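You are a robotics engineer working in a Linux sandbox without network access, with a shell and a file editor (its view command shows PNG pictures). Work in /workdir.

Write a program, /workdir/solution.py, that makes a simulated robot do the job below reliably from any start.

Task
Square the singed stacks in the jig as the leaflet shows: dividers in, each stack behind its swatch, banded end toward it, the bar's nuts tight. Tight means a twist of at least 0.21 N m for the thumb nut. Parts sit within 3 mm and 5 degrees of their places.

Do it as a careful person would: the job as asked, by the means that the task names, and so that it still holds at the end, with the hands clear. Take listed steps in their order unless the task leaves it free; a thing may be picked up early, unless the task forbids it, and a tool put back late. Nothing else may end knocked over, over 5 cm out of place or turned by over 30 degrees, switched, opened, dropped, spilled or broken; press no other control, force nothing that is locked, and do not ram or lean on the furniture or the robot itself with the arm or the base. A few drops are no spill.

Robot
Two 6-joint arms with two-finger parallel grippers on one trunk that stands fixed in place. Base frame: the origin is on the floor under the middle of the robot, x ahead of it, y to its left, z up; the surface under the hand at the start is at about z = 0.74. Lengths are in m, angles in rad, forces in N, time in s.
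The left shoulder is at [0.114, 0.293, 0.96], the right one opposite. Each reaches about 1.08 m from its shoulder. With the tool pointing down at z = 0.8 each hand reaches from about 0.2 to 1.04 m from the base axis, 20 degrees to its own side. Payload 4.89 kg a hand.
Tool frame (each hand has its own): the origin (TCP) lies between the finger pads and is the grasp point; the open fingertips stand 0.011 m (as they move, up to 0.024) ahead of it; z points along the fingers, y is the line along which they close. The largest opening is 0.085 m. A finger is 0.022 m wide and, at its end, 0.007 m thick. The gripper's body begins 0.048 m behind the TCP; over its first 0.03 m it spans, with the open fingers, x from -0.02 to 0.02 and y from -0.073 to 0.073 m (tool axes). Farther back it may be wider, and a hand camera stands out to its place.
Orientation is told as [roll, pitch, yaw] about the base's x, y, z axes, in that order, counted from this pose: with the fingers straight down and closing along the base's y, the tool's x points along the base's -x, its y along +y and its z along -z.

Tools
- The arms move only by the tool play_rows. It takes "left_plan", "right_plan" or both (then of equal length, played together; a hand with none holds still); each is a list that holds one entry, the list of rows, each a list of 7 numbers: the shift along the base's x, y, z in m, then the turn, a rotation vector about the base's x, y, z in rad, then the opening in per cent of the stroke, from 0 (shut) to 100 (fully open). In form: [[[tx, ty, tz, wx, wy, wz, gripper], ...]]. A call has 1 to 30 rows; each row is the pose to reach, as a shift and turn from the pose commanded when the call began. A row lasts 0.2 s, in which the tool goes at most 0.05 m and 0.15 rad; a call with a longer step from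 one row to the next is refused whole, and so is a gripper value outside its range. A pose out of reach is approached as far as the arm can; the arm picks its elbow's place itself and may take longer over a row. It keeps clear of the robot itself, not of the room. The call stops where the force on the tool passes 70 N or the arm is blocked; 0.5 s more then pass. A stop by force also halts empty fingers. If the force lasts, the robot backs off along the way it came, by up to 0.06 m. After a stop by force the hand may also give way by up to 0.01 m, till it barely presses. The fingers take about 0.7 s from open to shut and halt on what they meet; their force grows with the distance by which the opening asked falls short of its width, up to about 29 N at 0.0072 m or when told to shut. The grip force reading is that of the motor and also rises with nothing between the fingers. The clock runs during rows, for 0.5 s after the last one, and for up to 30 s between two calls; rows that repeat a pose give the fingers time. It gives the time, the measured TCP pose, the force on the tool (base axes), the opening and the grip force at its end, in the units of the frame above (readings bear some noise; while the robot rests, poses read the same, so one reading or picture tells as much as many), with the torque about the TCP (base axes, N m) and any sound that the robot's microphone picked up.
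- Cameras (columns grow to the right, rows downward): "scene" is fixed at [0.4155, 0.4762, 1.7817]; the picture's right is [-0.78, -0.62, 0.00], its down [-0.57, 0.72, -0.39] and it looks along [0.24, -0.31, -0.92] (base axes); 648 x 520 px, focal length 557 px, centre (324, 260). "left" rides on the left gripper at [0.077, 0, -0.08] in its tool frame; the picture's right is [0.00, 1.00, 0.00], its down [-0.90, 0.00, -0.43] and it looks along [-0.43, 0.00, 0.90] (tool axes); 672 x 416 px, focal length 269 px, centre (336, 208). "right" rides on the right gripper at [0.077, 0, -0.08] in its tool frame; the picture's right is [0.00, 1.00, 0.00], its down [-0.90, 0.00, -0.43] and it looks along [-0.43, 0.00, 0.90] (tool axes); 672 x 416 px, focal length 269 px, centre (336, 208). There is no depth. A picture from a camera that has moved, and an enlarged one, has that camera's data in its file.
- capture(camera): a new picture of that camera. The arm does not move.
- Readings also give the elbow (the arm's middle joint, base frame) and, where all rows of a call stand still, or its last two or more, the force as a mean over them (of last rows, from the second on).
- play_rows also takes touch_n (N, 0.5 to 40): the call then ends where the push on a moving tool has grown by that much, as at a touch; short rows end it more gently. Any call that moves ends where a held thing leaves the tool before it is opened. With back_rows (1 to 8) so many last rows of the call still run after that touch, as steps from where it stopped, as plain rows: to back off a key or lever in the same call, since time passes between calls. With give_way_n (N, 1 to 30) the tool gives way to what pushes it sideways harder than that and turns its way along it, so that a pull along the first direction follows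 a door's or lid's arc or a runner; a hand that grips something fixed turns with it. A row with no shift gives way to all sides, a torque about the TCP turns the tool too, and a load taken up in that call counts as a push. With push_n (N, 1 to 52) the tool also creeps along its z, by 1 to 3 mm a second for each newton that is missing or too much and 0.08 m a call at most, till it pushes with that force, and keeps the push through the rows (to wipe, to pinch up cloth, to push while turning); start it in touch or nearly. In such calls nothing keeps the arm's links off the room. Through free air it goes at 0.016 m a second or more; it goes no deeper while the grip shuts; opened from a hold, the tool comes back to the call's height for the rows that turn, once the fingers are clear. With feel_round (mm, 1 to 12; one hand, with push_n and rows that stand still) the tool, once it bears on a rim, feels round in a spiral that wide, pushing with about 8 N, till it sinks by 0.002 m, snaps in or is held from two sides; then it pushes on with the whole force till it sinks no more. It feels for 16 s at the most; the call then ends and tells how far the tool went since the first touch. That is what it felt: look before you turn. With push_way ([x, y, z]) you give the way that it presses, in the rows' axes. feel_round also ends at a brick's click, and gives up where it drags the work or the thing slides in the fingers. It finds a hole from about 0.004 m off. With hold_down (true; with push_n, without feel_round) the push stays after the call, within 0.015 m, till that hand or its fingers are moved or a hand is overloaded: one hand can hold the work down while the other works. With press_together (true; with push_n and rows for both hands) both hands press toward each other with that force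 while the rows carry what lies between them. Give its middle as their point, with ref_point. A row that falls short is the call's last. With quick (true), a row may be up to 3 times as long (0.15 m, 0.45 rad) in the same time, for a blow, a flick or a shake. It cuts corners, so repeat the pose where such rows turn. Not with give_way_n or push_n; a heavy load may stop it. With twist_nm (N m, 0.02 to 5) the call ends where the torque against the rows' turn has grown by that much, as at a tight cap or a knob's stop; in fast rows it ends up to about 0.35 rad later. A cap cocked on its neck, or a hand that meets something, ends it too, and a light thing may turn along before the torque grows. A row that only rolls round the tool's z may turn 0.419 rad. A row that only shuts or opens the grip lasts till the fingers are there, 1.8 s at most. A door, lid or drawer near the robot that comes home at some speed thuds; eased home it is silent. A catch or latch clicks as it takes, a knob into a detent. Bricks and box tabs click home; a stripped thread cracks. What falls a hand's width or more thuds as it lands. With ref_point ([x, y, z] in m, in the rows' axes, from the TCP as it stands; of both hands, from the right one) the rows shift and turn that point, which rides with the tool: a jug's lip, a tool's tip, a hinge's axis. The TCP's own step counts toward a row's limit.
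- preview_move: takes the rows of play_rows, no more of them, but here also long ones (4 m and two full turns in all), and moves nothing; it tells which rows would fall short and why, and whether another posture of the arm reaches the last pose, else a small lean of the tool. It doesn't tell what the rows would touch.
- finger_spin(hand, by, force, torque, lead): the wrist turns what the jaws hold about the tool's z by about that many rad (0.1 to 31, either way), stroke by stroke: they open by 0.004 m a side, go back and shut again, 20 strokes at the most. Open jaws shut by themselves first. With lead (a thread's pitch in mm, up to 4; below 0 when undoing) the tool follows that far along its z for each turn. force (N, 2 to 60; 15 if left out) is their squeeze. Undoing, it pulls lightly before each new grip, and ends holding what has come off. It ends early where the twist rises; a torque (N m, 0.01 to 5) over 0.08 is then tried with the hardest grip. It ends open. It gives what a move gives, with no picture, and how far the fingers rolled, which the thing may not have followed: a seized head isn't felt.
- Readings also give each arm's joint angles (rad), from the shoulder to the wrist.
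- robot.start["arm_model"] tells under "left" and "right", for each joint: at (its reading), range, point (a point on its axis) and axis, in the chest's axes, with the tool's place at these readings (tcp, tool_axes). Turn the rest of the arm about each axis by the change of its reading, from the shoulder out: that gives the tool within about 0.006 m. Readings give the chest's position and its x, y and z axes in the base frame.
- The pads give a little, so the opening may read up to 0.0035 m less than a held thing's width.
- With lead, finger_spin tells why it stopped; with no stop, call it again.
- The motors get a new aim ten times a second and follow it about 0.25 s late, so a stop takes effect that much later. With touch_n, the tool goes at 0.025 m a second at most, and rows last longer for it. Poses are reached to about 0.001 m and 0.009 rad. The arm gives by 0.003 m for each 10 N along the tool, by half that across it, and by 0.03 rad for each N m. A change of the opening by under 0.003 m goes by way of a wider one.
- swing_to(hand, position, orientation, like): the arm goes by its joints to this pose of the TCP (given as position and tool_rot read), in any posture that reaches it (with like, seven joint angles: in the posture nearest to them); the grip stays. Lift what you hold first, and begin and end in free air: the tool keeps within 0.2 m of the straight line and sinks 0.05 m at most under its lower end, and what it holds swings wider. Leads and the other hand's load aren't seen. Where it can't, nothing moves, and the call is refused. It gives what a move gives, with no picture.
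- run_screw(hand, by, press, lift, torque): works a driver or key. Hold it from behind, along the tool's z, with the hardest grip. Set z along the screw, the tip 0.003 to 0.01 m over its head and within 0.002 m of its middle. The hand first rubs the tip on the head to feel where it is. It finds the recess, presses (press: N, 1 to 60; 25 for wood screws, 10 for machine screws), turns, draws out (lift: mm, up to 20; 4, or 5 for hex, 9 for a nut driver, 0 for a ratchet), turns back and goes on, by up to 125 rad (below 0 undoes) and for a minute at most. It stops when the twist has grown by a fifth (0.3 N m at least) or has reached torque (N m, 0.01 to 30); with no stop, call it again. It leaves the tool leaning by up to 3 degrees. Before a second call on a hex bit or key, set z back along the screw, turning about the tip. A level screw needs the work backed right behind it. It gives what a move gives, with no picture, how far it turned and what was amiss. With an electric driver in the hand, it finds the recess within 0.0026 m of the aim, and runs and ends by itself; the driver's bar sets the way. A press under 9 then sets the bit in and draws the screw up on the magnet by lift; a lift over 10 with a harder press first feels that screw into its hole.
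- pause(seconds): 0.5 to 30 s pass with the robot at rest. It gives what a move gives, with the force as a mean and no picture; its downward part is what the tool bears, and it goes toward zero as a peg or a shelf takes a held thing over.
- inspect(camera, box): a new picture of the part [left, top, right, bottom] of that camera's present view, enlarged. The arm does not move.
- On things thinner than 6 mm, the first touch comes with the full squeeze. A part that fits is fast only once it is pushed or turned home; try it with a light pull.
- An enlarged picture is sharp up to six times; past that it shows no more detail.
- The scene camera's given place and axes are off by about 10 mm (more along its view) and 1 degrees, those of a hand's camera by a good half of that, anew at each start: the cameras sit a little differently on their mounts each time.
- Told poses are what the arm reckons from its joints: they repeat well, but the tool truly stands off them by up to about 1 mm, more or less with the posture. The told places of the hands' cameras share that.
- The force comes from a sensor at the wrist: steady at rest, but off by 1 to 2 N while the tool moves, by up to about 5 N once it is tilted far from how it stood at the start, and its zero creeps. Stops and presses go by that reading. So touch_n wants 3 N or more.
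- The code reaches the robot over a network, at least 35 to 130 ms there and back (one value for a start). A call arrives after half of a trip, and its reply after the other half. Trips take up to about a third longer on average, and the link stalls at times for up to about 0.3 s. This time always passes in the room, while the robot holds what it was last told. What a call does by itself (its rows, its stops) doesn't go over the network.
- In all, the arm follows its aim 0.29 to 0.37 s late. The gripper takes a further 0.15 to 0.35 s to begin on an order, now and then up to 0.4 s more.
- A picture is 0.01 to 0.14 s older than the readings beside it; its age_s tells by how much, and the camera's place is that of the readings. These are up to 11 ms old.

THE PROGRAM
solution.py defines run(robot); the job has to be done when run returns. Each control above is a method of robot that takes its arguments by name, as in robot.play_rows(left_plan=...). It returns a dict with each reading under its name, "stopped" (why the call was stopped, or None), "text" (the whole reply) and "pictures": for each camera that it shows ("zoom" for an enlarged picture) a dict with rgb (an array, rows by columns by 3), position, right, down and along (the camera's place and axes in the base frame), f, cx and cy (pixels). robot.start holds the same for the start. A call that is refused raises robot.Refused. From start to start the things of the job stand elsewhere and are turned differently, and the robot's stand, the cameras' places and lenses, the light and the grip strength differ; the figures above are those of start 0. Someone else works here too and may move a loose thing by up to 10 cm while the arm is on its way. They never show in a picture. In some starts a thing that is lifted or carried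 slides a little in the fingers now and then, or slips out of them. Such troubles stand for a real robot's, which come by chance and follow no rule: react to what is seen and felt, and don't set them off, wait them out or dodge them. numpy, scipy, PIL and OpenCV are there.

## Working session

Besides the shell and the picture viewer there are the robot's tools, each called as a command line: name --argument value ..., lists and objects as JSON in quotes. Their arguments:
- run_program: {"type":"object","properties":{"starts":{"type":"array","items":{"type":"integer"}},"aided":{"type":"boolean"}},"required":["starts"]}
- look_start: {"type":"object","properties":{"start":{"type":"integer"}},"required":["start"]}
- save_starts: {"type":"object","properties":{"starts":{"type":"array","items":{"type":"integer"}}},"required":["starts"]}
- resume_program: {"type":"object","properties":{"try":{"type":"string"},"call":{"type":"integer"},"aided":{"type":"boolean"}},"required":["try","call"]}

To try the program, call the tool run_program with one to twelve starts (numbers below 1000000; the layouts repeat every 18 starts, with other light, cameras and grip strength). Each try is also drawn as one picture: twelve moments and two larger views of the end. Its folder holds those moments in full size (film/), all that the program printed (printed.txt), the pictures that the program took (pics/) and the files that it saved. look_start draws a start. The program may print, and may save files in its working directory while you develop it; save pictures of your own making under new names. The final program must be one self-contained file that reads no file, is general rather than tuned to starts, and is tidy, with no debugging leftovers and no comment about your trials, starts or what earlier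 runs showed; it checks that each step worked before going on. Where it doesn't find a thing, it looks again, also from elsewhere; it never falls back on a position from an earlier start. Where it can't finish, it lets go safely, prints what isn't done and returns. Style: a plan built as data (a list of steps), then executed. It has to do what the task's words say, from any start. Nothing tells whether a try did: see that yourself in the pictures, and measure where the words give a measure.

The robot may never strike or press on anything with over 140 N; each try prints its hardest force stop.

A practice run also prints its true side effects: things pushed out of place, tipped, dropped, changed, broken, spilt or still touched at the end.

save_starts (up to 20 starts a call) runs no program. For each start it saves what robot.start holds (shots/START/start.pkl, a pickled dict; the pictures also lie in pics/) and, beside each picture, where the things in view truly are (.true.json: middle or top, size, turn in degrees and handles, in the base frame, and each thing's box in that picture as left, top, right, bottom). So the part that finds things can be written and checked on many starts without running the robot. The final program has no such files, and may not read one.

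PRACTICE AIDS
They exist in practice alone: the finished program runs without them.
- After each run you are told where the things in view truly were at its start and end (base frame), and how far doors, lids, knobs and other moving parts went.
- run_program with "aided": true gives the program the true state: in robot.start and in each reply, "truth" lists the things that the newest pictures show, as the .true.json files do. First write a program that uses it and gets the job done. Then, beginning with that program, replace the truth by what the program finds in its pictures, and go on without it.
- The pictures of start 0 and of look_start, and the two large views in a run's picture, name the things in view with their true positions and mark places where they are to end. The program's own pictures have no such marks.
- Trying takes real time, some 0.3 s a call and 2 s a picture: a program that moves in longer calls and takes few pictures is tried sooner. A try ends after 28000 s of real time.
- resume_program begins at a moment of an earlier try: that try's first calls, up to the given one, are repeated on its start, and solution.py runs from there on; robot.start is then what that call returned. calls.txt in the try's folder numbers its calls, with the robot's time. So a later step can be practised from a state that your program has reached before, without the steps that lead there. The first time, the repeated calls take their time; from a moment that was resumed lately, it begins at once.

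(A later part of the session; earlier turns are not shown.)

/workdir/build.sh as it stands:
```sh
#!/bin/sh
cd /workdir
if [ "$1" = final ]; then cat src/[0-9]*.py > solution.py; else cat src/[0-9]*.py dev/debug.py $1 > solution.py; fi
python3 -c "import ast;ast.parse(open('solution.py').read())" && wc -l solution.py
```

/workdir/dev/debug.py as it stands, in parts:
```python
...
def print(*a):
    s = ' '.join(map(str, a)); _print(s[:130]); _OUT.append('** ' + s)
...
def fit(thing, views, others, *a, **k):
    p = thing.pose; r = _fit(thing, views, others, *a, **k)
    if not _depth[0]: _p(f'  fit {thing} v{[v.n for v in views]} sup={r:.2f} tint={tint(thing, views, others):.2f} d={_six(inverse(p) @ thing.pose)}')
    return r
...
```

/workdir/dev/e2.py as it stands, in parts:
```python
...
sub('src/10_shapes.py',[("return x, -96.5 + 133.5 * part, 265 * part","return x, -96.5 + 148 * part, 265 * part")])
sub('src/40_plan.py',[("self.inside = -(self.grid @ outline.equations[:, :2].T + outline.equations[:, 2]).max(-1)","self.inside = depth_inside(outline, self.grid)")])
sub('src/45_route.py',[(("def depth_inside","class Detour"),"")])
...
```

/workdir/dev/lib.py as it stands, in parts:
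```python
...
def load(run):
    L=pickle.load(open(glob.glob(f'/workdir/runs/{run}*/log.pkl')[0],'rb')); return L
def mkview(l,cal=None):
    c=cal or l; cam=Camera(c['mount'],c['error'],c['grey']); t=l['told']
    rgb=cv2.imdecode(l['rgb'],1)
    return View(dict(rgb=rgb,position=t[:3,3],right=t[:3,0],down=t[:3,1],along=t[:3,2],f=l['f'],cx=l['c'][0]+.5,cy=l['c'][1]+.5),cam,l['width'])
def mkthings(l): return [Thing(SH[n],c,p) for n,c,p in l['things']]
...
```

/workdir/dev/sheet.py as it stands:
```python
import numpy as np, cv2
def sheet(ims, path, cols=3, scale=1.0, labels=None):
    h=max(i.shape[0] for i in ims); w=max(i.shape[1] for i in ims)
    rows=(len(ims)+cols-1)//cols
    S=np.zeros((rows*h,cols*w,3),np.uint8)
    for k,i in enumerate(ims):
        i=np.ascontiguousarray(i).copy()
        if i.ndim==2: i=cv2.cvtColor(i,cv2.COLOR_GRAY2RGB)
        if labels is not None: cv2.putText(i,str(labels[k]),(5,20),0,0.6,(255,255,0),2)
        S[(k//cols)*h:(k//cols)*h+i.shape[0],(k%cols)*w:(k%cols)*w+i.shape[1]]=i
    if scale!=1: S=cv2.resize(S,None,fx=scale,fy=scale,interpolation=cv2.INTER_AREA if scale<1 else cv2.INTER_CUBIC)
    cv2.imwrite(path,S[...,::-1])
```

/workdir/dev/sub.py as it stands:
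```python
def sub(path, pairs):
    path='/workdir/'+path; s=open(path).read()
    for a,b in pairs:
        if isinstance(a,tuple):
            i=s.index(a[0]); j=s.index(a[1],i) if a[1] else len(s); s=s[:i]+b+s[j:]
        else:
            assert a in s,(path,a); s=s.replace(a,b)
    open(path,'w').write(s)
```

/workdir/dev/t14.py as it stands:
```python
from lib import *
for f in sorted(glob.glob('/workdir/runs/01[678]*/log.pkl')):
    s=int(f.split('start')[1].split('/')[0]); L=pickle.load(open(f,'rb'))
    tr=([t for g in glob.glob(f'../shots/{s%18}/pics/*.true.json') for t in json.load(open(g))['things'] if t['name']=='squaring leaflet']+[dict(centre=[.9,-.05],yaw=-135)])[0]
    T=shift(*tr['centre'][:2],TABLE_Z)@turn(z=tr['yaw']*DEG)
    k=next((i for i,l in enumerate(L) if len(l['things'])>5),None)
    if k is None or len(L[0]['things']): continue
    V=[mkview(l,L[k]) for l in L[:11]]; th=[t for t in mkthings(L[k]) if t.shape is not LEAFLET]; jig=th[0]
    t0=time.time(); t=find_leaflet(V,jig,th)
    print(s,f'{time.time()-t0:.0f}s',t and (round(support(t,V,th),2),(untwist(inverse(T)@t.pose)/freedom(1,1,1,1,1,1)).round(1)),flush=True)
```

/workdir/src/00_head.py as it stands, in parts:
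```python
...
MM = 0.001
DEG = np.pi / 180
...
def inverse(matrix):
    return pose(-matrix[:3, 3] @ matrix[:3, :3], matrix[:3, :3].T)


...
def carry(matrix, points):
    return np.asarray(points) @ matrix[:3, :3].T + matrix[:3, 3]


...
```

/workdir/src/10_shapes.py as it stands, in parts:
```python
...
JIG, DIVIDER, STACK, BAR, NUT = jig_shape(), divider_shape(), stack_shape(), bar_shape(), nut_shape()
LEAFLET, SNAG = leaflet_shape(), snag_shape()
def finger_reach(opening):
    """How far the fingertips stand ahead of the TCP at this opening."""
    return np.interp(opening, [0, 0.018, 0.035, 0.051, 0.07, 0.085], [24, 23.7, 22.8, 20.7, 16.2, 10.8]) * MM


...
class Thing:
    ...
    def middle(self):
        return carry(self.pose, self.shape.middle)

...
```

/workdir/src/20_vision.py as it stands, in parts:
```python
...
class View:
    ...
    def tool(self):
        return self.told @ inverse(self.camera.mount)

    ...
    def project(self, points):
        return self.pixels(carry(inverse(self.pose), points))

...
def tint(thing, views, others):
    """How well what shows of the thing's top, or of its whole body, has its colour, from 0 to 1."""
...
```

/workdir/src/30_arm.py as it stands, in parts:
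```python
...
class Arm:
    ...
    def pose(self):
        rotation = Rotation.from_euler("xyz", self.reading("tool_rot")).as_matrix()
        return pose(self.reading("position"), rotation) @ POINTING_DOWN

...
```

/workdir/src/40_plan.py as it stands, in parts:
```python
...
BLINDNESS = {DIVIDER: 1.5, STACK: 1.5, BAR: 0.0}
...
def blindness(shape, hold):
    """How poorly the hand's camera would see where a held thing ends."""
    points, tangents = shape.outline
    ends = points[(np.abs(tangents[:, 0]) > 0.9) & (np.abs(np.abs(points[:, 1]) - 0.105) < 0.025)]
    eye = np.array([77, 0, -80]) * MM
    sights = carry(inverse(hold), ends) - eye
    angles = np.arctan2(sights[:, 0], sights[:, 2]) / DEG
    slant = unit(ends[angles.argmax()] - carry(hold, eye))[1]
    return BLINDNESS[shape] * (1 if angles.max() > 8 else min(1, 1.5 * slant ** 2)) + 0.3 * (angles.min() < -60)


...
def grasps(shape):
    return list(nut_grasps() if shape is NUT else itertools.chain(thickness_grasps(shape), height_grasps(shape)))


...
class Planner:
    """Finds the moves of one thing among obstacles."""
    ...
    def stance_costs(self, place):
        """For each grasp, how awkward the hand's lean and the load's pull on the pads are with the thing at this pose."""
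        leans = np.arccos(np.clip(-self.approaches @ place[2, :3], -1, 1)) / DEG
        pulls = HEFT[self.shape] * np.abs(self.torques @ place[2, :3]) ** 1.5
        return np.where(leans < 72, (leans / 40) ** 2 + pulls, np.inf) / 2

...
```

```bash
cd /workdir/dev && cat > t16.py <<'E'
from lib import *
G=grasps(BAR); P=Planner.__new__(Planner); P.shape=BAR
P.approaches=np.array([g.hold[:3,2] for g in G]); P.torques=np.cross([g.hold[:3,1] for g in G],[g.lever for g in G])
sc=2*P.stance_costs(pose()); c=np.array([g.cost+g.blindness for g in G])+sc
for i in np.argsort(c)[:16:2]:
    g=G[i]; tip=carry(g.hold,[0,0,finger_reach(g.width)]); z=g.hold[:3,2]
    s=carry(inverse(g.hold),[[0,-.123,.014],[0,.123,.014]])-np.array([77,0,-80])*MM
    print(f'{c[i]:.2f} cost {g.cost:.2f} blind {g.blindness:.1f} st {sc[i]:.2f}',tip*1e3,round(np.arctan2(z[1],-z[2])/DEG),np.arctan2(s[:,0],s[:,2])/DEG)
E
python3 t16.py; python3 brief.py 018 -a | grep -i "steel" | cut -c1-220 | head -20
```

```text
2.69 cost 2.39 blind 0.3 st 0.00 [0. 0. 2.] 0 [-65.49  26.77]
2.84 cost 2.56 blind 0.0 st 0.28 [ 0.   -8.08  3.91] -10 [-59.47  35.54]
2.88 cost 2.39 blind 0.3 st 0.18 [ 0. -6.  2.] 0 [-64.83  29.7 ]
2.88 cost 2.39 blind 0.3 st 0.18 [0. 6. 2.] 0 [-66.13  23.69]
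2.93 cost 2.56 blind 0.3 st 0.07 [0.   2.08 3.91] 10 [-70.18  20.99]
2.93 cost 2.56 blind 0.3 st 0.07 [ 0.   -2.08  3.91] -10 [-60.    31.85]
2.96 cost 2.70 blind 0.0 st 0.27 [ 0.   -4.1   5.76] -20 [-54.61  37.33]
3.10 cost 2.70 blind 0.0 st 0.40 [0.   1.9  5.76] -20 [-54.98  32.18]
p236 steel bar c=6.8 w=28 tip=[0 40 4] lean=10>10 seat |1.00 |1.00 => [0.5 -0.2 0.3 0.1 0.2 0] 
p231 steel bar c=6.8 w=28 tip=[0 40 4] lean=10>10 seat |0.52B[-0.3 -0.4 -2.3 0 23.2 0.1]  ** clamp bar onto the studs: the steel bar is not seen in the fingers
    H steel bar v70-77 0.94[417.2 -102.9 746.9]up[-3 -0 100] 0.94[417.2 -102.9 746.9]up[3 0 100] 0.86[416.3 -103.1 749.6]up[21 0 98
    H steel bar v78-80 0.95[417.5 -102.8 746.9]up[0 -0 100] 0.95[417.5 -102.8 746.9]up[-0 0 100]
p276 steel bar c=6.8 w=28 tip=[0 -40 4] lean=10>10 seat  ** clamp bar onto the studs: the steel bar has slipped from the fingers
    H steel bar v82-89 0.95[419.3 -98.4 746.8]up[0 0 100] 0.95[419.2 -98.5 746.8]up[-3 -0 100] 0.83[418.1 -98.8 749.8]up[-23 -0 97]
    H steel bar v90-92 0.97[419.5 -98.3 747]up[0 -0 100] 0.97[419.5 -98.3 747]up[0 -0 100]
p311 steel bar c=6.8 w=28 tip=[0 -40 4] lean=10>10 seat |1.00 |1.00 => [-0.1 -0.1 0.5 -0.1 -0 -0.1] 
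p190 steel bar c=6.8 w=28 tip=[0 40 4] lean=10>10 seat  ** clamp bar onto the studs: the steel bar has slipped from the fingers
    H steel bar v55-62 0.95[371.2 1 753.2]up[-4 0 100] 0.95[371.2 1 753.2]up[-4 0 100] 0.78[377.2 -5.7 753.1]up[-4 0 100]
    H steel bar v63-65 0.95[371 2 754.2]up[0 0 100] 0.95[371 2 754.2]up[-0 -0 100]
p225 steel bar c=6.8 w=28 tip=[0 -40 4] lean=10>10 seat |1.00 => [-0.7 -0.7 0.3 -0.1 -0.1 0] 
p222 steel bar c=6.4 w=28 tip=[0 42 2] lean=0>0 seat |0.99[-1 -0.6 0.6 0 4.1 0] |0.98[-1 -0.6 0.8 0 4.3 0] |0.99[-1 -0.6 0.9 0 4.4 0] => [-0.7 0.7 -0.9 -0.1 -0.1 0] 
p156 steel bar c=6.5 w=28 tip=[0 42 2] lean=0>0 seat |0.99 => [0.6 0.4 -0.5 -0.1 0.1 0.1] 
```

```bash
cd /workdir/dev && python3 - <<'E'
from sub import sub
sub('src/40_plan.py',[('''    return BLINDNESS[shape] * (1 if angles.max() > 8 else min(1, 1.5 * slant ** 2)) + 0.3 * (angles.min() < -60)''',
'''    return BLINDNESS[shape] * ((1 if angles.max() > 8 else min(1, 1.5 * slant ** 2)) + 0.2 * (angles.min() < -60))''')])
E
python3 t7.py 0 13 | sed 's/.*|//'; sed -i 's/t=find_leaflet(V,jig,th)/t=find_leaflet(V,jig,[jig])/' t14.py; python3 t14.py | cut -c1-14 | tr '\n' ' '; cd ..; ./build.sh; python3 -m pyflakes solution.py 2>&1 | head -5
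```

```text
[10092, 18956, 3586, 4920] 3.795729875564575 5600
 bar2.6 y+0 z2 l+0 c+
 bar2.7 y+0 z2 l+0 c+
25 2s (0.99, a 27 2s (0.96, a 28 2s (0.98, a 30 2s (0.97, a 31 2s (0.96, a 32 2s (0.97, a 33 2s (0.97, a 34 1s (0.99, a 39 2s (0.97, a 0 2s (0.94, ar 3 2s (0.96, ar 4 2s (0.97, ar 7 2s (1.0, arr 19 2s (0.98, a 23 2s (0.94, a 24 2s (0.99, a 30 2s (0.98, a 31 2s (0.96, a 32 2s (0.94, a 2165 solution.py
python3.13: No module named pyflakes
```

run_program --starts '[23,24,36,37,38,40]'

```text
start 23: the program ran to its end; ended at 59 s after 24 calls; force stops 0; side effects: none; picture: runs/019_start23/film.png
truly, at the start (base frame, m): squaring jig middle [0.761, 0.156, 0.815], turned -135.0 degrees; black lining stack middle [0.493, -0.06, 0.802], turned -131.0 degrees; blue lining stack middle [0.869, 0.365, 0.802], turned -146.0 degrees; grey lining stack middle [0.586, 0.049, 0.802], turned 49.0 degrees; brown lining stack middle [0.989, 0.445, 0.802], turned -146.0 degrees; divider middle [1.049, 0.485, 0.784], turned -146.0 degrees; divider middle [0.926, 0.402, 0.784], turned -146.0 degrees; divider middle [0.542, -0.002, 0.784], turned -131.0 degrees; clamp bar middle [0.42, -0.098, 0.756], turned -41.0 degrees; thumb nut middle [0.91, 0.563, 0.757], turned 124.0 degrees; thumb nut middle [0.79, 0.483, 0.757], turned 124.0 degrees; divider board middle [0.493, -0.013, 0.75], turned -131.0 degrees
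truly, at the end (base frame, m): squaring jig middle [0.761, 0.156, 0.815], turned -135.0 degrees; black lining stack middle [0.493, -0.06, 0.802], turned -131.0 degrees; blue lining stack middle [0.869, 0.365, 0.802], turned -146.0 degrees; grey lining stack middle [0.586, 0.049, 0.802], turned 49.0 degrees; brown lining stack middle [0.989, 0.445, 0.802], turned -146.0 degrees; divider middle [1.049, 0.485, 0.784], turned -146.0 degrees; divider middle [0.926, 0.402, 0.784], turned -146.0 degrees; divider middle [0.542, -0.002, 0.784], turned -131.0 degrees; clamp bar middle [0.42, -0.098, 0.756], turned -41.0 degrees; thumb nut middle [0.91, 0.563, 0.757], turned 124.0 degrees; thumb nut middle [0.79, 0.483, 0.757], turned 124.0 degrees; squaring leaflet middle [0.975, 0.053, 0.873], turned -133.0 degrees; sandal leaflet middle [0.471, -0.698, 0.983], turned -135.0 degrees; divider board middle [0.493, -0.013, 0.75], turned -131.0 degrees
~^^
  File "solution.py", line 465, in <lambda>
    return self.remembered(colour, lambda: likeness(cv2.blur(np.float32(self.rgb), (3, 3)), self.camera.grey, colour))
                                           ~~~~~~~~^^^^^^^^^^^^^^^^^^^^^^^^^^^^^^^^^^^^^^^^^^^^^^^^^^^^^^^^^^^^^^^^^^
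  File "solution.py", line 550, in likeness
    for value, (low, high), soft in zip(features, COLOURS[colour], (0.08, 0.08, 0.2))]
                                                  ~~~~~~~^^^^^^^^
KeyError: 'white'

start 24: the program ran to its end; ended at 58 s after 24 calls; force stops 0; side effects: none; picture: runs/019_start24/film.png
truly, at the start (base frame, m): squaring jig middle [0.761, 0.156, 0.815], turned -135.0 degrees; black lining stack middle [0.484, -0.065, 0.802], turned -135.0 degrees; blue lining stack middle [0.859, 0.363, 0.802], turned -138.0 degrees; grey lining stack middle [0.585, 0.037, 0.802], turned 45.0 degrees; brown lining stack middle [0.965, 0.461, 0.802], turned -138.0 degrees; divider middle [1.018, 0.509, 0.784], turned -138.0 degrees; divider middle [0.909, 0.409, 0.784], turned -138.0 degrees; divider middle [0.537, -0.011, 0.784], turned -135.0 degrees; clamp bar middle [0.409, -0.098, 0.756], turned -45.0 degrees; thumb nut middle [0.85, 0.562, 0.757], turned -11.0 degrees; thumb nut middle [0.763, 0.468, 0.757], turned 132.0 degrees; divider board middle [0.488, -0.018, 0.75], turned -135.0 degrees; squaring leaflet middle [0.947, -0.05, 0.873], turned -144.0 degrees
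truly, at the end (base frame, m): squaring jig middle [0.761, 0.156, 0.815], turned -135.0 degrees; black lining stack middle [0.484, -0.065, 0.802], turned -135.0 degrees; blue lining stack middle [0.859, 0.363, 0.802], turned -138.0 degrees; grey lining stack middle [0.585, 0.037, 0.802], turned 45.0 degrees; brown lining stack middle [0.965, 0.461, 0.802], turned -138.0 degrees; divider middle [1.018, 0.509, 0.784], turned -138.0 degrees; divider middle [0.909, 0.409, 0.784], turned -138.0 degrees; divider middle [0.537, -0.011, 0.784], turned -135.0 degrees; clamp bar middle [0.409, -0.098, 0.756], turned -45.0 degrees; thumb nut middle [0.85, 0.562, 0.757], turned -11.0 degrees; thumb nut middle [0.763, 0.468, 0.757], turned 132.0 degrees; squaring leaflet middle [0.947, -0.05, 0.873], turned -144.0 degrees; sandal leaflet middle [0.471, -0.698, 0.983], turned -135.0 degrees
~^^
  File "solution.py", line 465, in <lambda>
    return self.remembered(colour, lambda: likeness(cv2.blur(np.float32(self.rgb), (3, 3)), self.camera.grey, colour))
                                           ~~~~~~~~^^^^^^^^^^^^^^^^^^^^^^^^^^^^^^^^^^^^^^^^^^^^^^^^^^^^^^^^^^^^^^^^^^
  File "solution.py", line 550, in likeness
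    for value, (low, high), soft in zip(features, COLOURS[colour], (0.08, 0.08, 0.2))]
                                                  ~~~~~~~^^^^^^^^
KeyError: 'white'

start 36: the program ran to its end; ended at 60 s after 24 calls; force stops 0; side effects: none; picture: runs/019_start36/film.png
truly, at the start (base frame, m): squaring jig middle [0.746, 0.179, 0.815], turned 149.0 degrees; black lining stack middle [0.473, -0.057, 0.802], turned -132.0 degrees; blue lining stack middle [0.855, 0.349, 0.802], turned -134.0 degrees; grey lining stack middle [0.564, 0.063, 0.802], turned 65.0 degrees; brown lining stack middle [0.955, 0.453, 0.802], turned -134.0 degrees; divider middle [1.005, 0.504, 0.784], turned -134.0 degrees; divider middle [0.902, 0.398, 0.784], turned -134.0 degrees; divider middle [0.523, 0.0, 0.784], turned -132.0 degrees; clamp bar middle [0.4, -0.094, 0.756], turned -42.0 degrees; thumb nut middle [0.853, 0.552, 0.757], turned 136.0 degrees; thumb nut middle [0.73, 0.452, 0.757], turned -47.0 degrees; divider board middle [0.474, -0.01, 0.75], turned -132.0 degrees
truly, at the end (base frame, m): squaring jig middle [0.746, 0.179, 0.815], turned 149.0 degrees; black lining stack middle [0.473, -0.057, 0.802], turned -132.0 degrees; blue lining stack middle [0.855, 0.349, 0.802], turned -134.0 degrees; grey lining stack middle [0.564, 0.063, 0.802], turned 65.0 degrees; brown lining stack middle [0.955, 0.453, 0.802], turned -134.0 degrees; divider middle [1.005, 0.504, 0.784], turned -134.0 degrees; divider middle [0.902, 0.398, 0.784], turned -134.0 degrees; divider middle [0.523, 0.0, 0.784], turned -132.0 degrees; clamp bar middle [0.4, -0.094, 0.756], turned -42.0 degrees; thumb nut middle [0.853, 0.552, 0.757], turned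 136.0 degrees; thumb nut middle [0.73, 0.452, 0.757], turned -47.0 degrees; squaring leaflet middle [0.97, -0.011, 0.873], turned -139.0 degrees; sandal leaflet middle [0.471, -0.698, 0.983], turned -135.0 degrees; stack board middle [0.909, 0.448, 0.75], turned -134.0 degrees
~^^
  File "solution.py", line 465, in <lambda>
    return self.remembered(colour, lambda: likeness(cv2.blur(np.float32(self.rgb), (3, 3)), self.camera.grey, colour))
                                           ~~~~~~~~^^^^^^^^^^^^^^^^^^^^^^^^^^^^^^^^^^^^^^^^^^^^^^^^^^^^^^^^^^^^^^^^^^
  File "solution.py", line 550, in likeness
    for value, (low, high), soft in zip(features, COLOURS[colour], (0.08, 0.08, 0.2))]
                                                  ~~~~~~~^^^^^^^^
KeyError: 'white'

start 37: the program ran to its end; ended at 61 s after 24 calls; force stops 0; side effects: none; picture: runs/019_start37/film.png
truly, at the start (base frame, m): squaring jig middle [0.796, 0.12, 0.815], turned -135.0 degrees; black lining stack middle [0.537, -0.078, 0.802], turned -140.0 degrees; blue lining stack middle [0.903, 0.29, 0.802], turned -138.0 degrees; grey lining stack middle [0.617, 0.005, 0.802], turned 39.0 degrees; brown lining stack middle [1.01, 0.386, 0.802], turned -138.0 degrees; divider middle [1.064, 0.434, 0.784], turned -138.0 degrees; divider middle [0.953, 0.336, 0.784], turned -138.0 degrees; divider middle [0.564, -0.038, 0.784], turned -141.0 degrees; clamp bar middle [0.427, -0.11, 0.756], turned -51.0 degrees; thumb nut middle [0.915, 0.492, 0.757], turned 132.0 degrees; thumb nut middle [0.808, 0.396, 0.757], turned 132.0 degrees; divider board middle [0.514, -0.04, 0.75], turned -141.0 degrees; squaring leaflet middle [0.955, -0.061, 0.873], turned -133.0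 degrees
truly, at the end (base frame, m): squaring jig middle [0.796, 0.12, 0.815], turned -135.0 degrees; black lining stack middle [0.537, -0.078, 0.802], turned -140.0 degrees; blue lining stack middle [0.903, 0.29, 0.802], turned -138.0 degrees; grey lining stack middle [0.617, 0.005, 0.802], turned 39.0 degrees; brown lining stack middle [1.01, 0.386, 0.802], turned -138.0 degrees; divider middle [1.064, 0.434, 0.784], turned -138.0 degrees; divider middle [0.953, 0.336, 0.784], turned -138.0 degrees; divider middle [0.564, -0.038, 0.784], turned -141.0 degrees; clamp bar middle [0.427, -0.11, 0.756], turned -51.0 degrees; thumb nut middle [0.915, 0.492, 0.757], turned 132.0 degrees; thumb nut middle [0.808, 0.396, 0.757], turned 132.0 degrees; squaring leaflet middle [0.955, -0.061, 0.873], turned -133.0 degrees; sandal leaflet middle [0.507, -0.733, 0.983], turned -135.0 degrees; stack board middle [0.963, 0.385, 0.75], turned -138.0 degrees
~^^
  File "solution.py", line 465, in <lambda>
    return self.remembered(colour, lambda: likeness(cv2.blur(np.float32(self.rgb), (3, 3)), self.camera.grey, colour))
                                           ~~~~~~~~^^^^^^^^^^^^^^^^^^^^^^^^^^^^^^^^^^^^^^^^^^^^^^^^^^^^^^^^^^^^^^^^^^
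  File "solution.py", line 550, in likeness
    for value, (low, high), soft in zip(features, COLOURS[colour], (0.08, 0.08, 0.2))]
                                                  ~~~~~~~^^^^^^^^
KeyError: 'white'

start 38: the program ran to its end; ended at 61 s after 24 calls; force stops 0; side effects: none; picture: runs/019_start38/film.png
truly, at the start (base frame, m): squaring jig middle [0.761, 0.156, 0.815], turned -135.0 degrees; black lining stack middle [0.482, -0.06, 0.802], turned -133.0 degrees; blue lining stack middle [0.857, 0.357, 0.802], turned -145.0 degrees; grey lining stack middle [0.581, 0.045, 0.802], turned 47.0 degrees; brown lining stack middle [0.975, 0.439, 0.802], turned -145.0 degrees; divider middle [1.034, 0.48, 0.784], turned -145.0 degrees; divider middle [0.913, 0.396, 0.784], turned -145.0 degrees; divider middle [0.534, -0.004, 0.784], turned -133.0 degrees; clamp bar middle [0.408, -0.095, 0.756], turned -43.0 degrees; thumb nut middle [0.878, 0.566, 0.757], turned 68.0 degrees; thumb nut middle [0.752, 0.475, 0.757], turned -143.0 degrees; divider board middle [0.485, -0.013, 0.75], turned -133.0 degrees; squaring leaflet middle [0.91, -0.085, 0.873], turned -150.0 degrees
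truly, at the end (base frame, m): squaring jig middle [0.761, 0.156, 0.815], turned -135.0 degrees; black lining stack middle [0.482, -0.06, 0.802], turned -133.0 degrees; blue lining stack middle [0.857, 0.357, 0.802], turned -145.0 degrees; grey lining stack middle [0.581, 0.045, 0.802], turned 47.0 degrees; brown lining stack middle [0.975, 0.439, 0.802], turned -145.0 degrees; divider middle [1.034, 0.48, 0.784], turned -145.0 degrees; divider middle [0.913, 0.396, 0.784], turned -145.0 degrees; divider middle [0.534, -0.004, 0.784], turned -133.0 degrees; clamp bar middle [0.408, -0.095, 0.756], turned -43.0 degrees; thumb nut middle [0.878, 0.566, 0.757], turned 68.0 degrees; thumb nut middle [0.752, 0.475, 0.757], turned -143.0 degrees; squaring leaflet middle [0.91, -0.085, 0.873], turned -150.0 degrees; sandal leaflet middle [0.471, -0.698, 0.983], turned -135.0 degrees
~^^
  File "solution.py", line 465, in <lambda>
    return self.remembered(colour, lambda: likeness(cv2.blur(np.float32(self.rgb), (3, 3)), self.camera.grey, colour))
                                           ~~~~~~~~^^^^^^^^^^^^^^^^^^^^^^^^^^^^^^^^^^^^^^^^^^^^^^^^^^^^^^^^^^^^^^^^^^
  File "solution.py", line 550, in likeness
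    for value, (low, high), soft in zip(features, COLOURS[colour], (0.08, 0.08, 0.2))]
                                                  ~~~~~~~^^^^^^^^
KeyError: 'white'

start 40: the program ran to its end; ended at 60 s after 24 calls; force stops 0; side effects: none; picture: runs/019_start40/film.png
truly, at the start (base frame, m): squaring jig middle [0.75, 0.194, 0.815], turned 127.0 degrees; black lining stack middle [0.466, -0.041, 0.802], turned -141.0 degrees; blue lining stack middle [0.873, 0.361, 0.802], turned -132.0 degrees; grey lining stack middle [0.596, 0.061, 0.797], turned -108.0 degrees; brown lining stack middle [0.969, 0.468, 0.802], turned -132.0 degrees; divider middle [1.016, 0.522, 0.784], turned -132.0 degrees; divider middle [0.918, 0.412, 0.784], turned -132.0 degrees; divider middle [0.525, 0.008, 0.784], turned -141.0 degrees; clamp bar middle [0.388, -0.066, 0.756], turned -51.0 degrees; thumb nut middle [0.863, 0.563, 0.757], turned 138.0 degrees; thumb nut middle [0.777, 0.47, 0.757], turned 52.0 degrees; divider board middle [0.475, 0.005, 0.75], turned -141.0 degrees; squaring leaflet middle [0.881, -0.091, 0.873], turned -141.0 degrees
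truly, at the end (base frame, m): squaring jig middle [0.75, 0.194, 0.815], turned 127.0 degrees; black lining stack middle [0.466, -0.041, 0.802], turned -141.0 degrees; blue lining stack middle [0.873, 0.361, 0.802], turned -132.0 degrees; grey lining stack middle [0.596, 0.061, 0.797], turned -108.0 degrees; brown lining stack middle [0.969, 0.468, 0.802], turned -132.0 degrees; divider middle [1.016, 0.522, 0.784], turned -132.0 degrees; divider middle [0.918, 0.412, 0.784], turned -132.0 degrees; divider middle [0.525, 0.008, 0.784], turned -141.0 degrees; clamp bar middle [0.388, -0.066, 0.756], turned -51.0 degrees; thumb nut middle [0.863, 0.563, 0.757], turned 138.0 degrees; thumb nut middle [0.777, 0.47, 0.757], turned 52.0 degrees; squaring leaflet middle [0.881, -0.091, 0.873], turned -141.0 degrees; sandal leaflet middle [0.471, -0.698, 0.983], turned -135.0 degrees
~^^
  File "solution.py", line 465, in <lambda>
    return self.remembered(colour, lambda: likeness(cv2.blur(np.float32(self.rgb), (3, 3)), self.camera.grey, colour))
                                           ~~~~~~~~^^^^^^^^^^^^^^^^^^^^^^^^^^^^^^^^^^^^^^^^^^^^^^^^^^^^^^^^^^^^^^^^^^
  File "solution.py", line 550, in likeness
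    for value, (low, high), soft in zip(features, COLOURS[colour], (0.08, 0.08, 0.2))]
                                                  ~~~~~~~^^^^^^^^
KeyError: 'white'
```

```bash
cd /workdir/dev && python3 - <<'E'
from sub import sub
sub('dev/debug.py',[("tint={tint(thing, views, others):.2f} d=","tint={thing.shape is LEAFLET or tint(thing, views, others):.2f} d=")])
E
cd ..; ./build.sh; rm -rf runs/019_* runs/00* runs/01[0-5]_*; df -h . | tail -1
```

```text
2165 solution.py
/dev/vda        252G  3.2G   78G   4% /
```

run_program --starts '[23,24]'

```text
start 23: the program ran to its end; ended at 1551 s after 500 calls; force stops 0; side effects: none; picture: runs/020_start23/film.png
truly, at the start (base frame, m): squaring jig middle [0.761, 0.156, 0.815], turned -135.0 degrees; black lining stack middle [0.493, -0.06, 0.802], turned -131.0 degrees; blue lining stack middle [0.869, 0.365, 0.802], turned -146.0 degrees; grey lining stack middle [0.586, 0.049, 0.802], turned 49.0 degrees; brown lining stack middle [0.989, 0.445, 0.802], turned -146.0 degrees; divider middle [1.049, 0.485, 0.784], turned -146.0 degrees; divider middle [0.926, 0.402, 0.784], turned -146.0 degrees; divider middle [0.542, -0.002, 0.784], turned -131.0 degrees; clamp bar middle [0.42, -0.098, 0.756], turned -41.0 degrees; thumb nut middle [0.91, 0.563, 0.757], turned 124.0 degrees; thumb nut middle [0.79, 0.483, 0.757], turned 124.0 degrees; divider board middle [0.493, -0.013, 0.75], turned -131.0 degrees
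truly, at the end (base frame, m): squaring jig middle [0.761, 0.156, 0.815], turned -135.0 degrees; black lining stack middle [0.816, 0.211, 0.807], turned -135.0 degrees; blue lining stack middle [0.779, 0.175, 0.807], turned -135.0 degrees; grey lining stack middle [0.741, 0.136, 0.807], turned -135.0 degrees; brown lining stack middle [0.705, 0.1, 0.807], turned -135.0 degrees; divider middle [0.798, 0.192, 0.789], turned -135.0 degrees; divider middle [0.76, 0.156, 0.789], turned -135.0 degrees; divider middle [0.724, 0.119, 0.789], turned -135.0 degrees; clamp bar middle [0.758, 0.159, 0.868], turned 45.0 degrees; thumb nut middle [0.845, 0.246, 0.883], turned 85.0 degrees; thumb nut middle [0.671, 0.071, 0.883], turned 111.0 degrees; divider board middle [0.493, -0.013, 0.75], turned -131.0 degrees; squaring leaflet middle [0.975, 0.053, 0.873], turned -133.0 degrees; sandal leaflet middle [0.471, -0.698, 0.983], turned -135.0 degrees
dividers into their slots: the arm was stopped on its way: stopped in row 9 (left hand): the held thing left the tool; the command
dividers into their slots: the red divider does not go into its place
brown stack behind its swatch: the brown stack has slipped from the fingers
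clamp bar onto the studs: the steel bar has slipped from the fingers
clamp bar onto the studs: the arm was stopped on its way: stopped in row 14 (left hand): the held thing left the tool; the command
All steps are done.

start 24: the program ran to its end; ended at 2630 s after 703 calls; force stops 0; side effects: sq nut0 on the floor; picture: runs/020_start24/film.png
truly, at the start (base frame, m): squaring jig middle [0.761, 0.156, 0.815], turned -135.0 degrees; black lining stack middle [0.484, -0.065, 0.802], turned -135.0 degrees; blue lining stack middle [0.859, 0.363, 0.802], turned -138.0 degrees; grey lining stack middle [0.585, 0.037, 0.802], turned 45.0 degrees; brown lining stack middle [0.965, 0.461, 0.802], turned -138.0 degrees; divider middle [1.018, 0.509, 0.784], turned -138.0 degrees; divider middle [0.909, 0.409, 0.784], turned -138.0 degrees; divider middle [0.537, -0.011, 0.784], turned -135.0 degrees; clamp bar middle [0.409, -0.098, 0.756], turned -45.0 degrees; thumb nut middle [0.85, 0.562, 0.757], turned -11.0 degrees; thumb nut middle [0.763, 0.468, 0.757], turned 132.0 degrees; divider board middle [0.488, -0.018, 0.75], turned -135.0 degrees; squaring leaflet middle [0.947, -0.05, 0.873], turned -144.0 degrees
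truly, at the end (base frame, m): squaring jig middle [0.76, 0.156, 0.815], turned -135.0 degrees; black lining stack middle [0.816, 0.21, 0.807], turned -135.0 degrees; blue lining stack middle [0.779, 0.173, 0.807], turned -135.0 degrees; grey lining stack middle [0.742, 0.136, 0.807], turned -135.0 degrees; brown lining stack middle [0.705, 0.1, 0.807], turned -135.0 degrees; divider middle [0.797, 0.193, 0.789], turned -135.0 degrees; divider middle [0.724, 0.118, 0.789], turned -135.0 degrees; divider middle [0.76, 0.156, 0.789], turned -135.0 degrees; clamp bar middle [0.758, 0.159, 0.868], turned 45.0 degrees; thumb nut middle [-0.252, -1.112, 0.015], turned 51.0 degrees; thumb nut middle [0.763, 0.468, 0.757], turned 132.0 degrees; squaring leaflet middle [0.947, -0.05, 0.873], turned -144.0 degrees; divider board middle [0.488, -0.019, 0.75], turned -135.0 degrees; sandal leaflet middle [0.471, -0.698, 0.983], turned -135.0 degrees
thumb nuts tight: the arm was stopped on its way: stopped in row 24 (left hand): the held thing left the tool; the commanded pose 
thumb nuts tight: the brass nut does not come tight
thumb nuts tight: the fingers met something on their way to the brass nut
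thumb nuts tight: the fingers met something on their way to the brass nut
thumb nuts tight: the fingers met something on their way to the brass nut
thumb nuts tight: the brass nut does not come tight
thumb nuts tight: the brass nut finds no footing
thumb nuts tight: there is no room to take the brass nut
thumb nuts tight: the brass nut does not come tight
thumb nuts tight: the brass nut is not to be found on the table
Not done: thumb nuts tight
```

```bash
cd /workdir; python3 dev/brief.py 020_start23 | cut -c1-250; python3 dev/brief.py 020_start24 | cut -c1-250
```

```text
##### 020_start23
p24 red divider c=4.3 w=16 tip=[0 46 40] lean=40>40 seat |0.96  ** dividers into their slots: the arm was stopped on its way: stopped in row 9 (left hand): the held thing lef
r34 
    H red divider v13-20 0.92[1036.9 504 783.1]up[-0 -0 100] 0.00[1030.5 457.7 902.5]up[2 -3 100]
    H red divider v21-23 0.92[1037 503.8 783.4]up[0 0 100] 0.92[1037 503.8 783.4]up[-0 -0 100]
p62 red divider c=3.5 w=16 tip=[0 28 35] lean=40>40 seat |0.97 |0.91 |0.90 |0.96 |0.96 |0.88 |0.95 |0.95 |0.95  ** dividers into their slots: the red divider does not go into its place
r93 |0.91 |0.93 |0.99 
    H red divider v37-44 0.93[1036.9 504.6 782.6]up[-0 0 100] 0.93[1036.9 504.6 782.6]up[0 -0 100]
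    H red divider v45-47 0.94[1036.7 504.4 783.3]up[0 0 100] 0.94[1036.7 504.4 783.3]up[-0 -0 100]
p253 brown stack c=2.1 w=32 tip=[0 -14 78] lean=20>20 seat  ** brown stack behind its swatch: the brown stack has slipped from the fingers
r260 
    H brown stack v84-91 0.76[988.8 444.3 801.4]up[0 0 100] 0.76[988.8 444.3 801.4]up[0 0 100] 0.14[987.1 446.2 835.9]up[3 0 100]
    H brown stack v92-94 0.83[988.9 444.5 801.6]up[0 0 100] 0.83[988.9 444.5 801.6]up[0 0 100]
p334 steel bar c=2.9 w=28 tip=[0 -2 4] lean=10>10 seat  ** clamp bar onto the studs: the steel bar has slipped from the fingers
r341 
    H steel bar v109-116 0.97[419.4 -98.1 754.9]up[-0 -0 100] 0.97[419.4 -98.1 754.9]up[0 0 100] 0.96[419.4 -98.1 754.9]up[-0 -0 10
    H steel bar v117-119 0.95[419.7 -97.8 755.3]up[-0 0 100] 0.95[419.7 -97.8 755.3]up[-0 0 100]
p375 steel bar c=2.9 w=28 tip=[0 -2 4] lean=10>10 seat |0.95  ** clamp bar onto the studs: the arm was stopped on its way: stopped in row 14 (left hand): the held thing lef
r384 
    H steel bar v125-132 0.98[490.4 -81.8 756.4]up[0 0 100] 0.98[490.4 -81.8 756.4]up[-0 -0 100] 0.06[559.5 -63.1 786]up[3 2 100]
    H steel bar v133-135 0.89[490.6 -82.3 755.6]up[-0 0 100] 0.89[490.6 -82.3 755.6]up[-0 0 100]
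p473 brass nut c=0.2 w=29 tip=[0 0 4] lean=0>0 seat |0.93 |0.92 => [-0 0.7 0.8 0.1 -0.1 -0]  ** All steps are done. rss 418 cpu 202
##### 020_start24
p194 brass nut c=0.2 w=29 tip=[0 0 4] lean=0>0 seat |0.87B[1 0.7 2.8 0 -1.7 0]  ** thumb nuts tight: the arm was stopped on its way: stopped in row 24 (left hand): the held thing left the to
r203  ? red divider 0.65 ? blue stack 0.59 ? brown stack 0.57 ? black stack 0.64
    H brass nut v60-67 0.83[718.3 297.6 742.6]up[0 0 100] 0.71[718.2 297.8 747.6]up[1 -3 -100] 0.01[705.9 296.1 808.1]up[-0 -0 100]
    H brass nut v68-70 0.87[718.3 297.6 742.7]up[-0 -0 100] 0.84[718.3 297.6 742.7]up[-0 -0 100] 0.78[718.4 297.5 747.7]up[-6 -5 -1
p238 brass nut c=0.4 w=29 tip=[0 0 4] lean=0>0 seat |0.70B |0.67B[3.5 0.5 -2.3 0 0.8 -0]  ** thumb nuts tight: the brass nut does not come tight
r257  ? blue stack 0.63 ? brown stack 0.56 ? black stack 0.63
    H brass nut v77-84 0.63[670.4 72.3 882.9]up[3 4 -100] 0.10[675.8 70.6 884.4]up[0 -0 100]
    H brass nut v85-87 0.80[670.7 72.2 877.4]up[-0 0 100] 0.65[670.5 72.5 883.1]up[6 10 -99] 0.64[670.3 72.4 883]up[8 5 -99]
p293 brass nut c=2.0 w=29 tip=[5 -1 12] lean=15>15 park[592 18.3 756.8]up[0 0 100] |0.71B |0.77B |0.75B  ?reely 0.1s brass nut 0.85 [592.4 20.2 751.1]up[0 0 100]
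p317 brass nut c=0.7 w=29 tip=[0 0 4] lean=0>0 seat  ** thumb nuts tight: the fingers met something on their way to the brass nut
r323  ? blue stack 0.62 ? brown stack 0.58 ? black stack 0.65
    H brass nut v99-106 0.80[592.2 20 751.3]up[-0 -0 100] 0.76[592.2 20 751.2]up[-0 -0 100] 0.73[591.9 19.9 756.3]up[-3 -1 -100]
    H brass nut v107-109 0.90[592.5 20.1 751.2]up[0 0 100] 0.89[592.5 20.1 751.2]up[0 0 100] 0.75[592.5 20.2 756.7]up[2 -1 -100]
p358 brass nut c=0.7 w=29 tip=[0 0 4] lean=0>0 seat  ** thumb nuts tight: the fingers met something on their way to the brass nut
r364  ? blue stack 0.62 ? brown stack 0.56
    H brass nut v114-121 0.78[592.1 20 751.5]up[0 -0 100] 0.74[592.1 20 751.6]up[-0 -0 100] 0.72[591.9 20 756.7]up[1 1 -100]
    H brass nut v122-124 0.86[592.4 20.1 751.6]up[-0 0 100] 0.86[592.4 20.1 751.6]up[0 0 100] 0.78[592.4 20.1 757]up[5 -1 -100]
p399 brass nut c=2.6 w=29 tip=[-0 -5 12] lean=15>15 park[552 -81.7 756.9]up[0 0 100] |0.76B[0.3 0.5 -2 -0 3.9 -0] |0.71B[0.8 0.6 -3.1 -0 4.9 -0]  ?reely 0.1s brass nut 0.86 [553.6 -80.8 751.3]up[-0 0 100]
p420 brass nut c=0.7 w=29 tip=[0 0 4] lean=0>0 seat  ** thumb nuts tight: the fingers met something on their way to the brass nut
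r427  ? blue stack 0.61 ? brown stack 0.58
    H brass nut v135-142 0.71[553.5 -80.9 751.6]up[-0 -0 100] 0.71[553.4 -80.9 751.6]up[0 -0 100] 0.69[553.4 -80.8 757]up[2 1 -100]
    H brass nut v143-145 0.86[553.6 -80.9 751.3]up[0 -0 100] 0.85[553.6 -80.9 751.3]up[0 0 100] 0.80[553.6 -80.8 756.7]up[3 -3 -100
p461 brass nut c=0.7 w=29 tip=[0 0 4] lean=0>0 seat |0.68B |0.69B  ** thumb nuts tight: the brass nut does not come tight
r481  ? blue stack 0.60 ? brown stack 0.56 ? black stack 0.66 ? steel bar 0.58
    H brass nut v152-159 0.78[844.7 245.9 877.3]up[-0 -0 100] 0.62[844.5 245.9 882.8]up[2 9 -100] 0.18[845.7 247.3 886.9]up[-0 0 10
    H brass nut v160-162 0.81[844.9 246.1 877.3]up[-0 -0 100] 0.79[844.9 246.1 877.3]up[-0 0 100] 0.69[844.6 245.9 883]up[5 -12 -99
p516 brass nut c=2.5 w=29 tip=[5 1 12] lean=15>15 park[612 -1.7 756.8]up[0 0 100] |0.58B |0.67B[-0.4 0.3 1 -0 -2.9 0] |0.62B  ** thumb nuts tight: the brass nut finds no footing
r531 |0.61B |0.55B[-16.7 0.6 12.3 -0 15.9 0]  ? blue stack 0.56 ? brown stack 0.54 ? black stack 0.64 ? steel bar 0.55
    H brass nut v172-179 0.62[850.1 243.4 893.7]up[14 -62 -77] 0.03[841.7 257.5 886.6]up[-32 -7 95]
    H brass nut v180-182 0.63[850.2 243.4 894.1]up[-31 -54 -78] 0.62[850.2 243.4 894]up[14 -62 -77]
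p573  ** thumb nuts tight: there is no room to take the brass nut
r573  ? blue stack 0.60 ? brown stack 0.55 ? black stack 0.66 ? steel bar 0.58
    H brass nut v186-193 0.60[850.1 243.6 893.7]up[-31 -55 -77] 0.59[850.1 243.6 893.7]up[-31 -55 -77]
    H brass nut v194-196 0.67[847.2 245 889.7]up[-5 -63 78] 0.61[850.2 243.6 893.9]up[-31 -54 -78] 0.59[850.2 243.6 893.8]up[-31 -5
p608 brass nut c=1.0 w=29 tip=[0 7 8] lean=9>30 park[612 -1.7 756.7]up[0 0 100] |0.73B[2.3 0.6 -2.9 -0 2.6 -0] |0.87B |0.91  ?reely 0.1s brass nut 0.89 [611.4 -1.6 751.5]up[-0 0 100]
p633 brass nut c=0.7 w=29 tip=[0 0 4] lean=0>0 seat |0.68B[-11.4 0.7 6 -0 16.9 -0] |0.68B[-16.1 0.7 11.8 -0 16.2 0] |0.64B[-15.7 0.7 11.5 -0 16.5 -0]  ** thumb nuts tight: the brass nut does not come tight
r654  ? blue stack 0.60 ? brown stack 0.55 ? black stack 0.65 ? steel bar 0.64
    H brass nut v211-218 0.14[932.8 -7.6 861.4]up[89 -11 44] 0.00[694.1 72.1 876.5]up[-12 44 89]
    H brass nut v219-221 0.27[934.1 -13.5 867.3]up[-26 76 -59] 0.16[934.9 -6.2 864.8]up[-63 -63 45] 0.13[932.9 -8.9 862.5]up[87 -6 
    H brass nut v211-226 0.00[693.7 72.8 877.3]up[-6 53 85]
    H brass nut v227-229 0.00[651.9 147 853.7]up[-52 85 -12] 0.00[655.2 151.1 850.2]up[53 82 19] 0.00[761.9 119 853]up[-40 -76 51] ** thumb nuts tight: the brass nut is not to be found on the table ** Not done: thumb nuts tight rss 528 cpu 292
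```

```bash
cd /workdir/dev && cat > t17.py <<'E'
from lib import *
L=load('020_start24'); ims=[]
def crop(i,p,r=0.026):
    v=mkview(L[i]); u=v.project(np.array([p]))[0]; k=r*v.focal/np.linalg.norm(v.eye-p)
    M=np.array([[110/k,0,110-u[0]*110/k],[0,110/k,110-u[1]*110/k]]); return cv2.warpAffine(v.rgb,M,(220,220),flags=cv2.INTER_CUBIC)
for i in (68,69,70,71): ims.append(crop(i,np.array([.7183,.2976,.748])))
for i in (85,86,87): ims.append(crop(i,np.array([.6707,.0722,.883])))
for i in (107,108,109): ims.append(crop(i,np.array([.5925,.0201,.756])))
n=[t for t in mkthings(L[58]) if t.shape is NUT]
ims.append(crop(58,n[0].middle if np.linalg.norm(n[0].middle[:2]-(.85,.562))<.02 else n[1].middle))
for i in (59,72,73):
    t=mkthings(L[i])[L[i]['held']]; ims.append(crop(i,carry(mkview(L[i]).tool@L[i]['in_hand'],NUT.middle),0.035))
sheet(ims,'/workdir/tmp/a.png',cols=7,scale=1)
E
python3 t17.py
```

```text
Traceback (most recent call last):
  File "/workdir/dev/t17.py", line 12, in <module>
    t=mkthings(L[i])[L[i]['held']]; ims.append(crop(i,carry(mkview(L[i]).tool@L[i]['in_hand'],NUT.middle),0.035))
      ~~~~~~~~~~~~~~^^^^^^^^^^^^^^
TypeError: list indices must be integers or slices, not NoneType
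```

View /workdir/tmp/a.png

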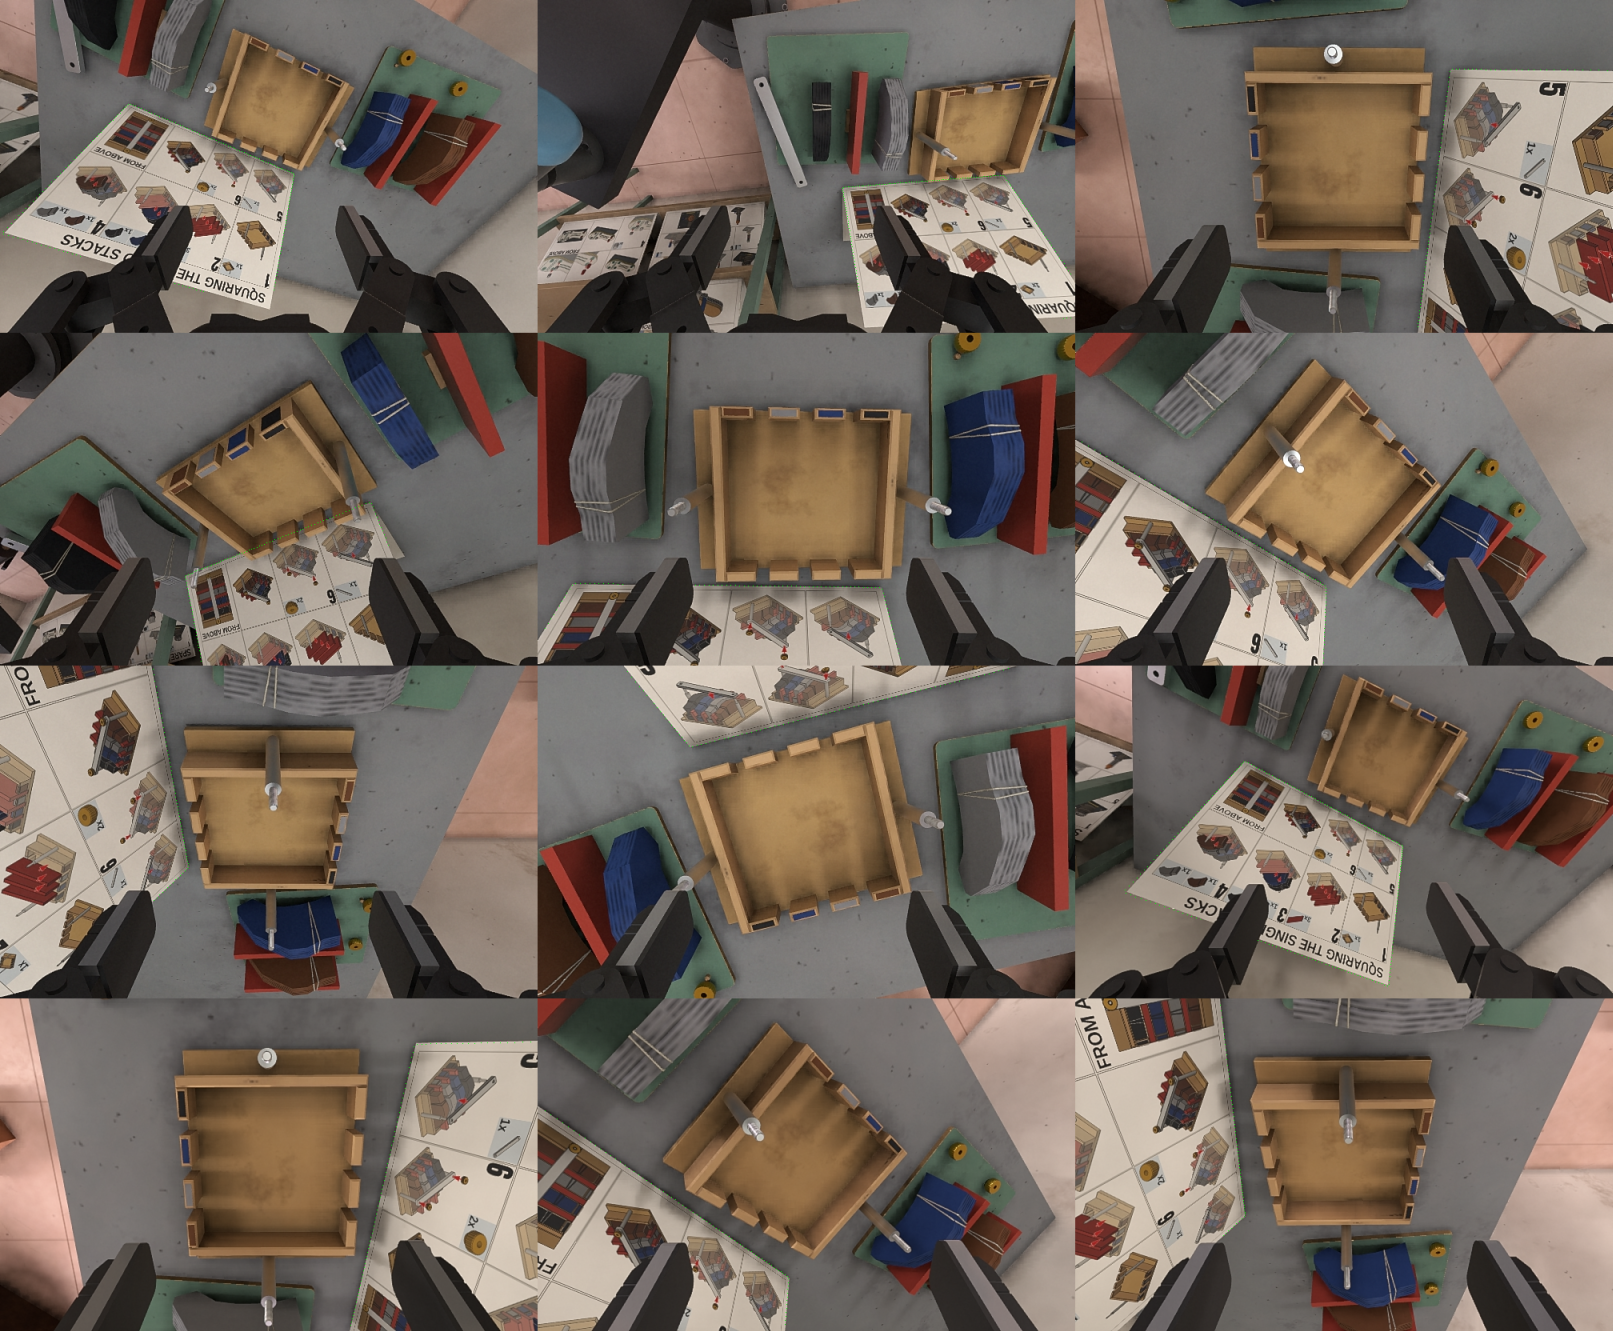

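```bash
cd /workdir/dev && python3 - <<'E'
s=open('t17.py').read()
s=s.replace("for i in (59,72,73):","for i in [k for k in range(56,76) if L[k]['held'] and L[k]['things'][L[k]['held']][0]=='nut'][:3]:")
s=s.replace("ims.append(crop(58,n[0]","k0=[k for k in range(50,76) if L[k]['held'] and L[k]['things'][L[k]['held']][0]=='nut'][0]-1\nims.append(crop(k0,n[0]").replace("mkthings(L[58])","mkthings(L[50])")
open('t17.py','w').write(s)
E
rm ../tmp/a.png; python3 t17.py
```

```text
(no output)
```

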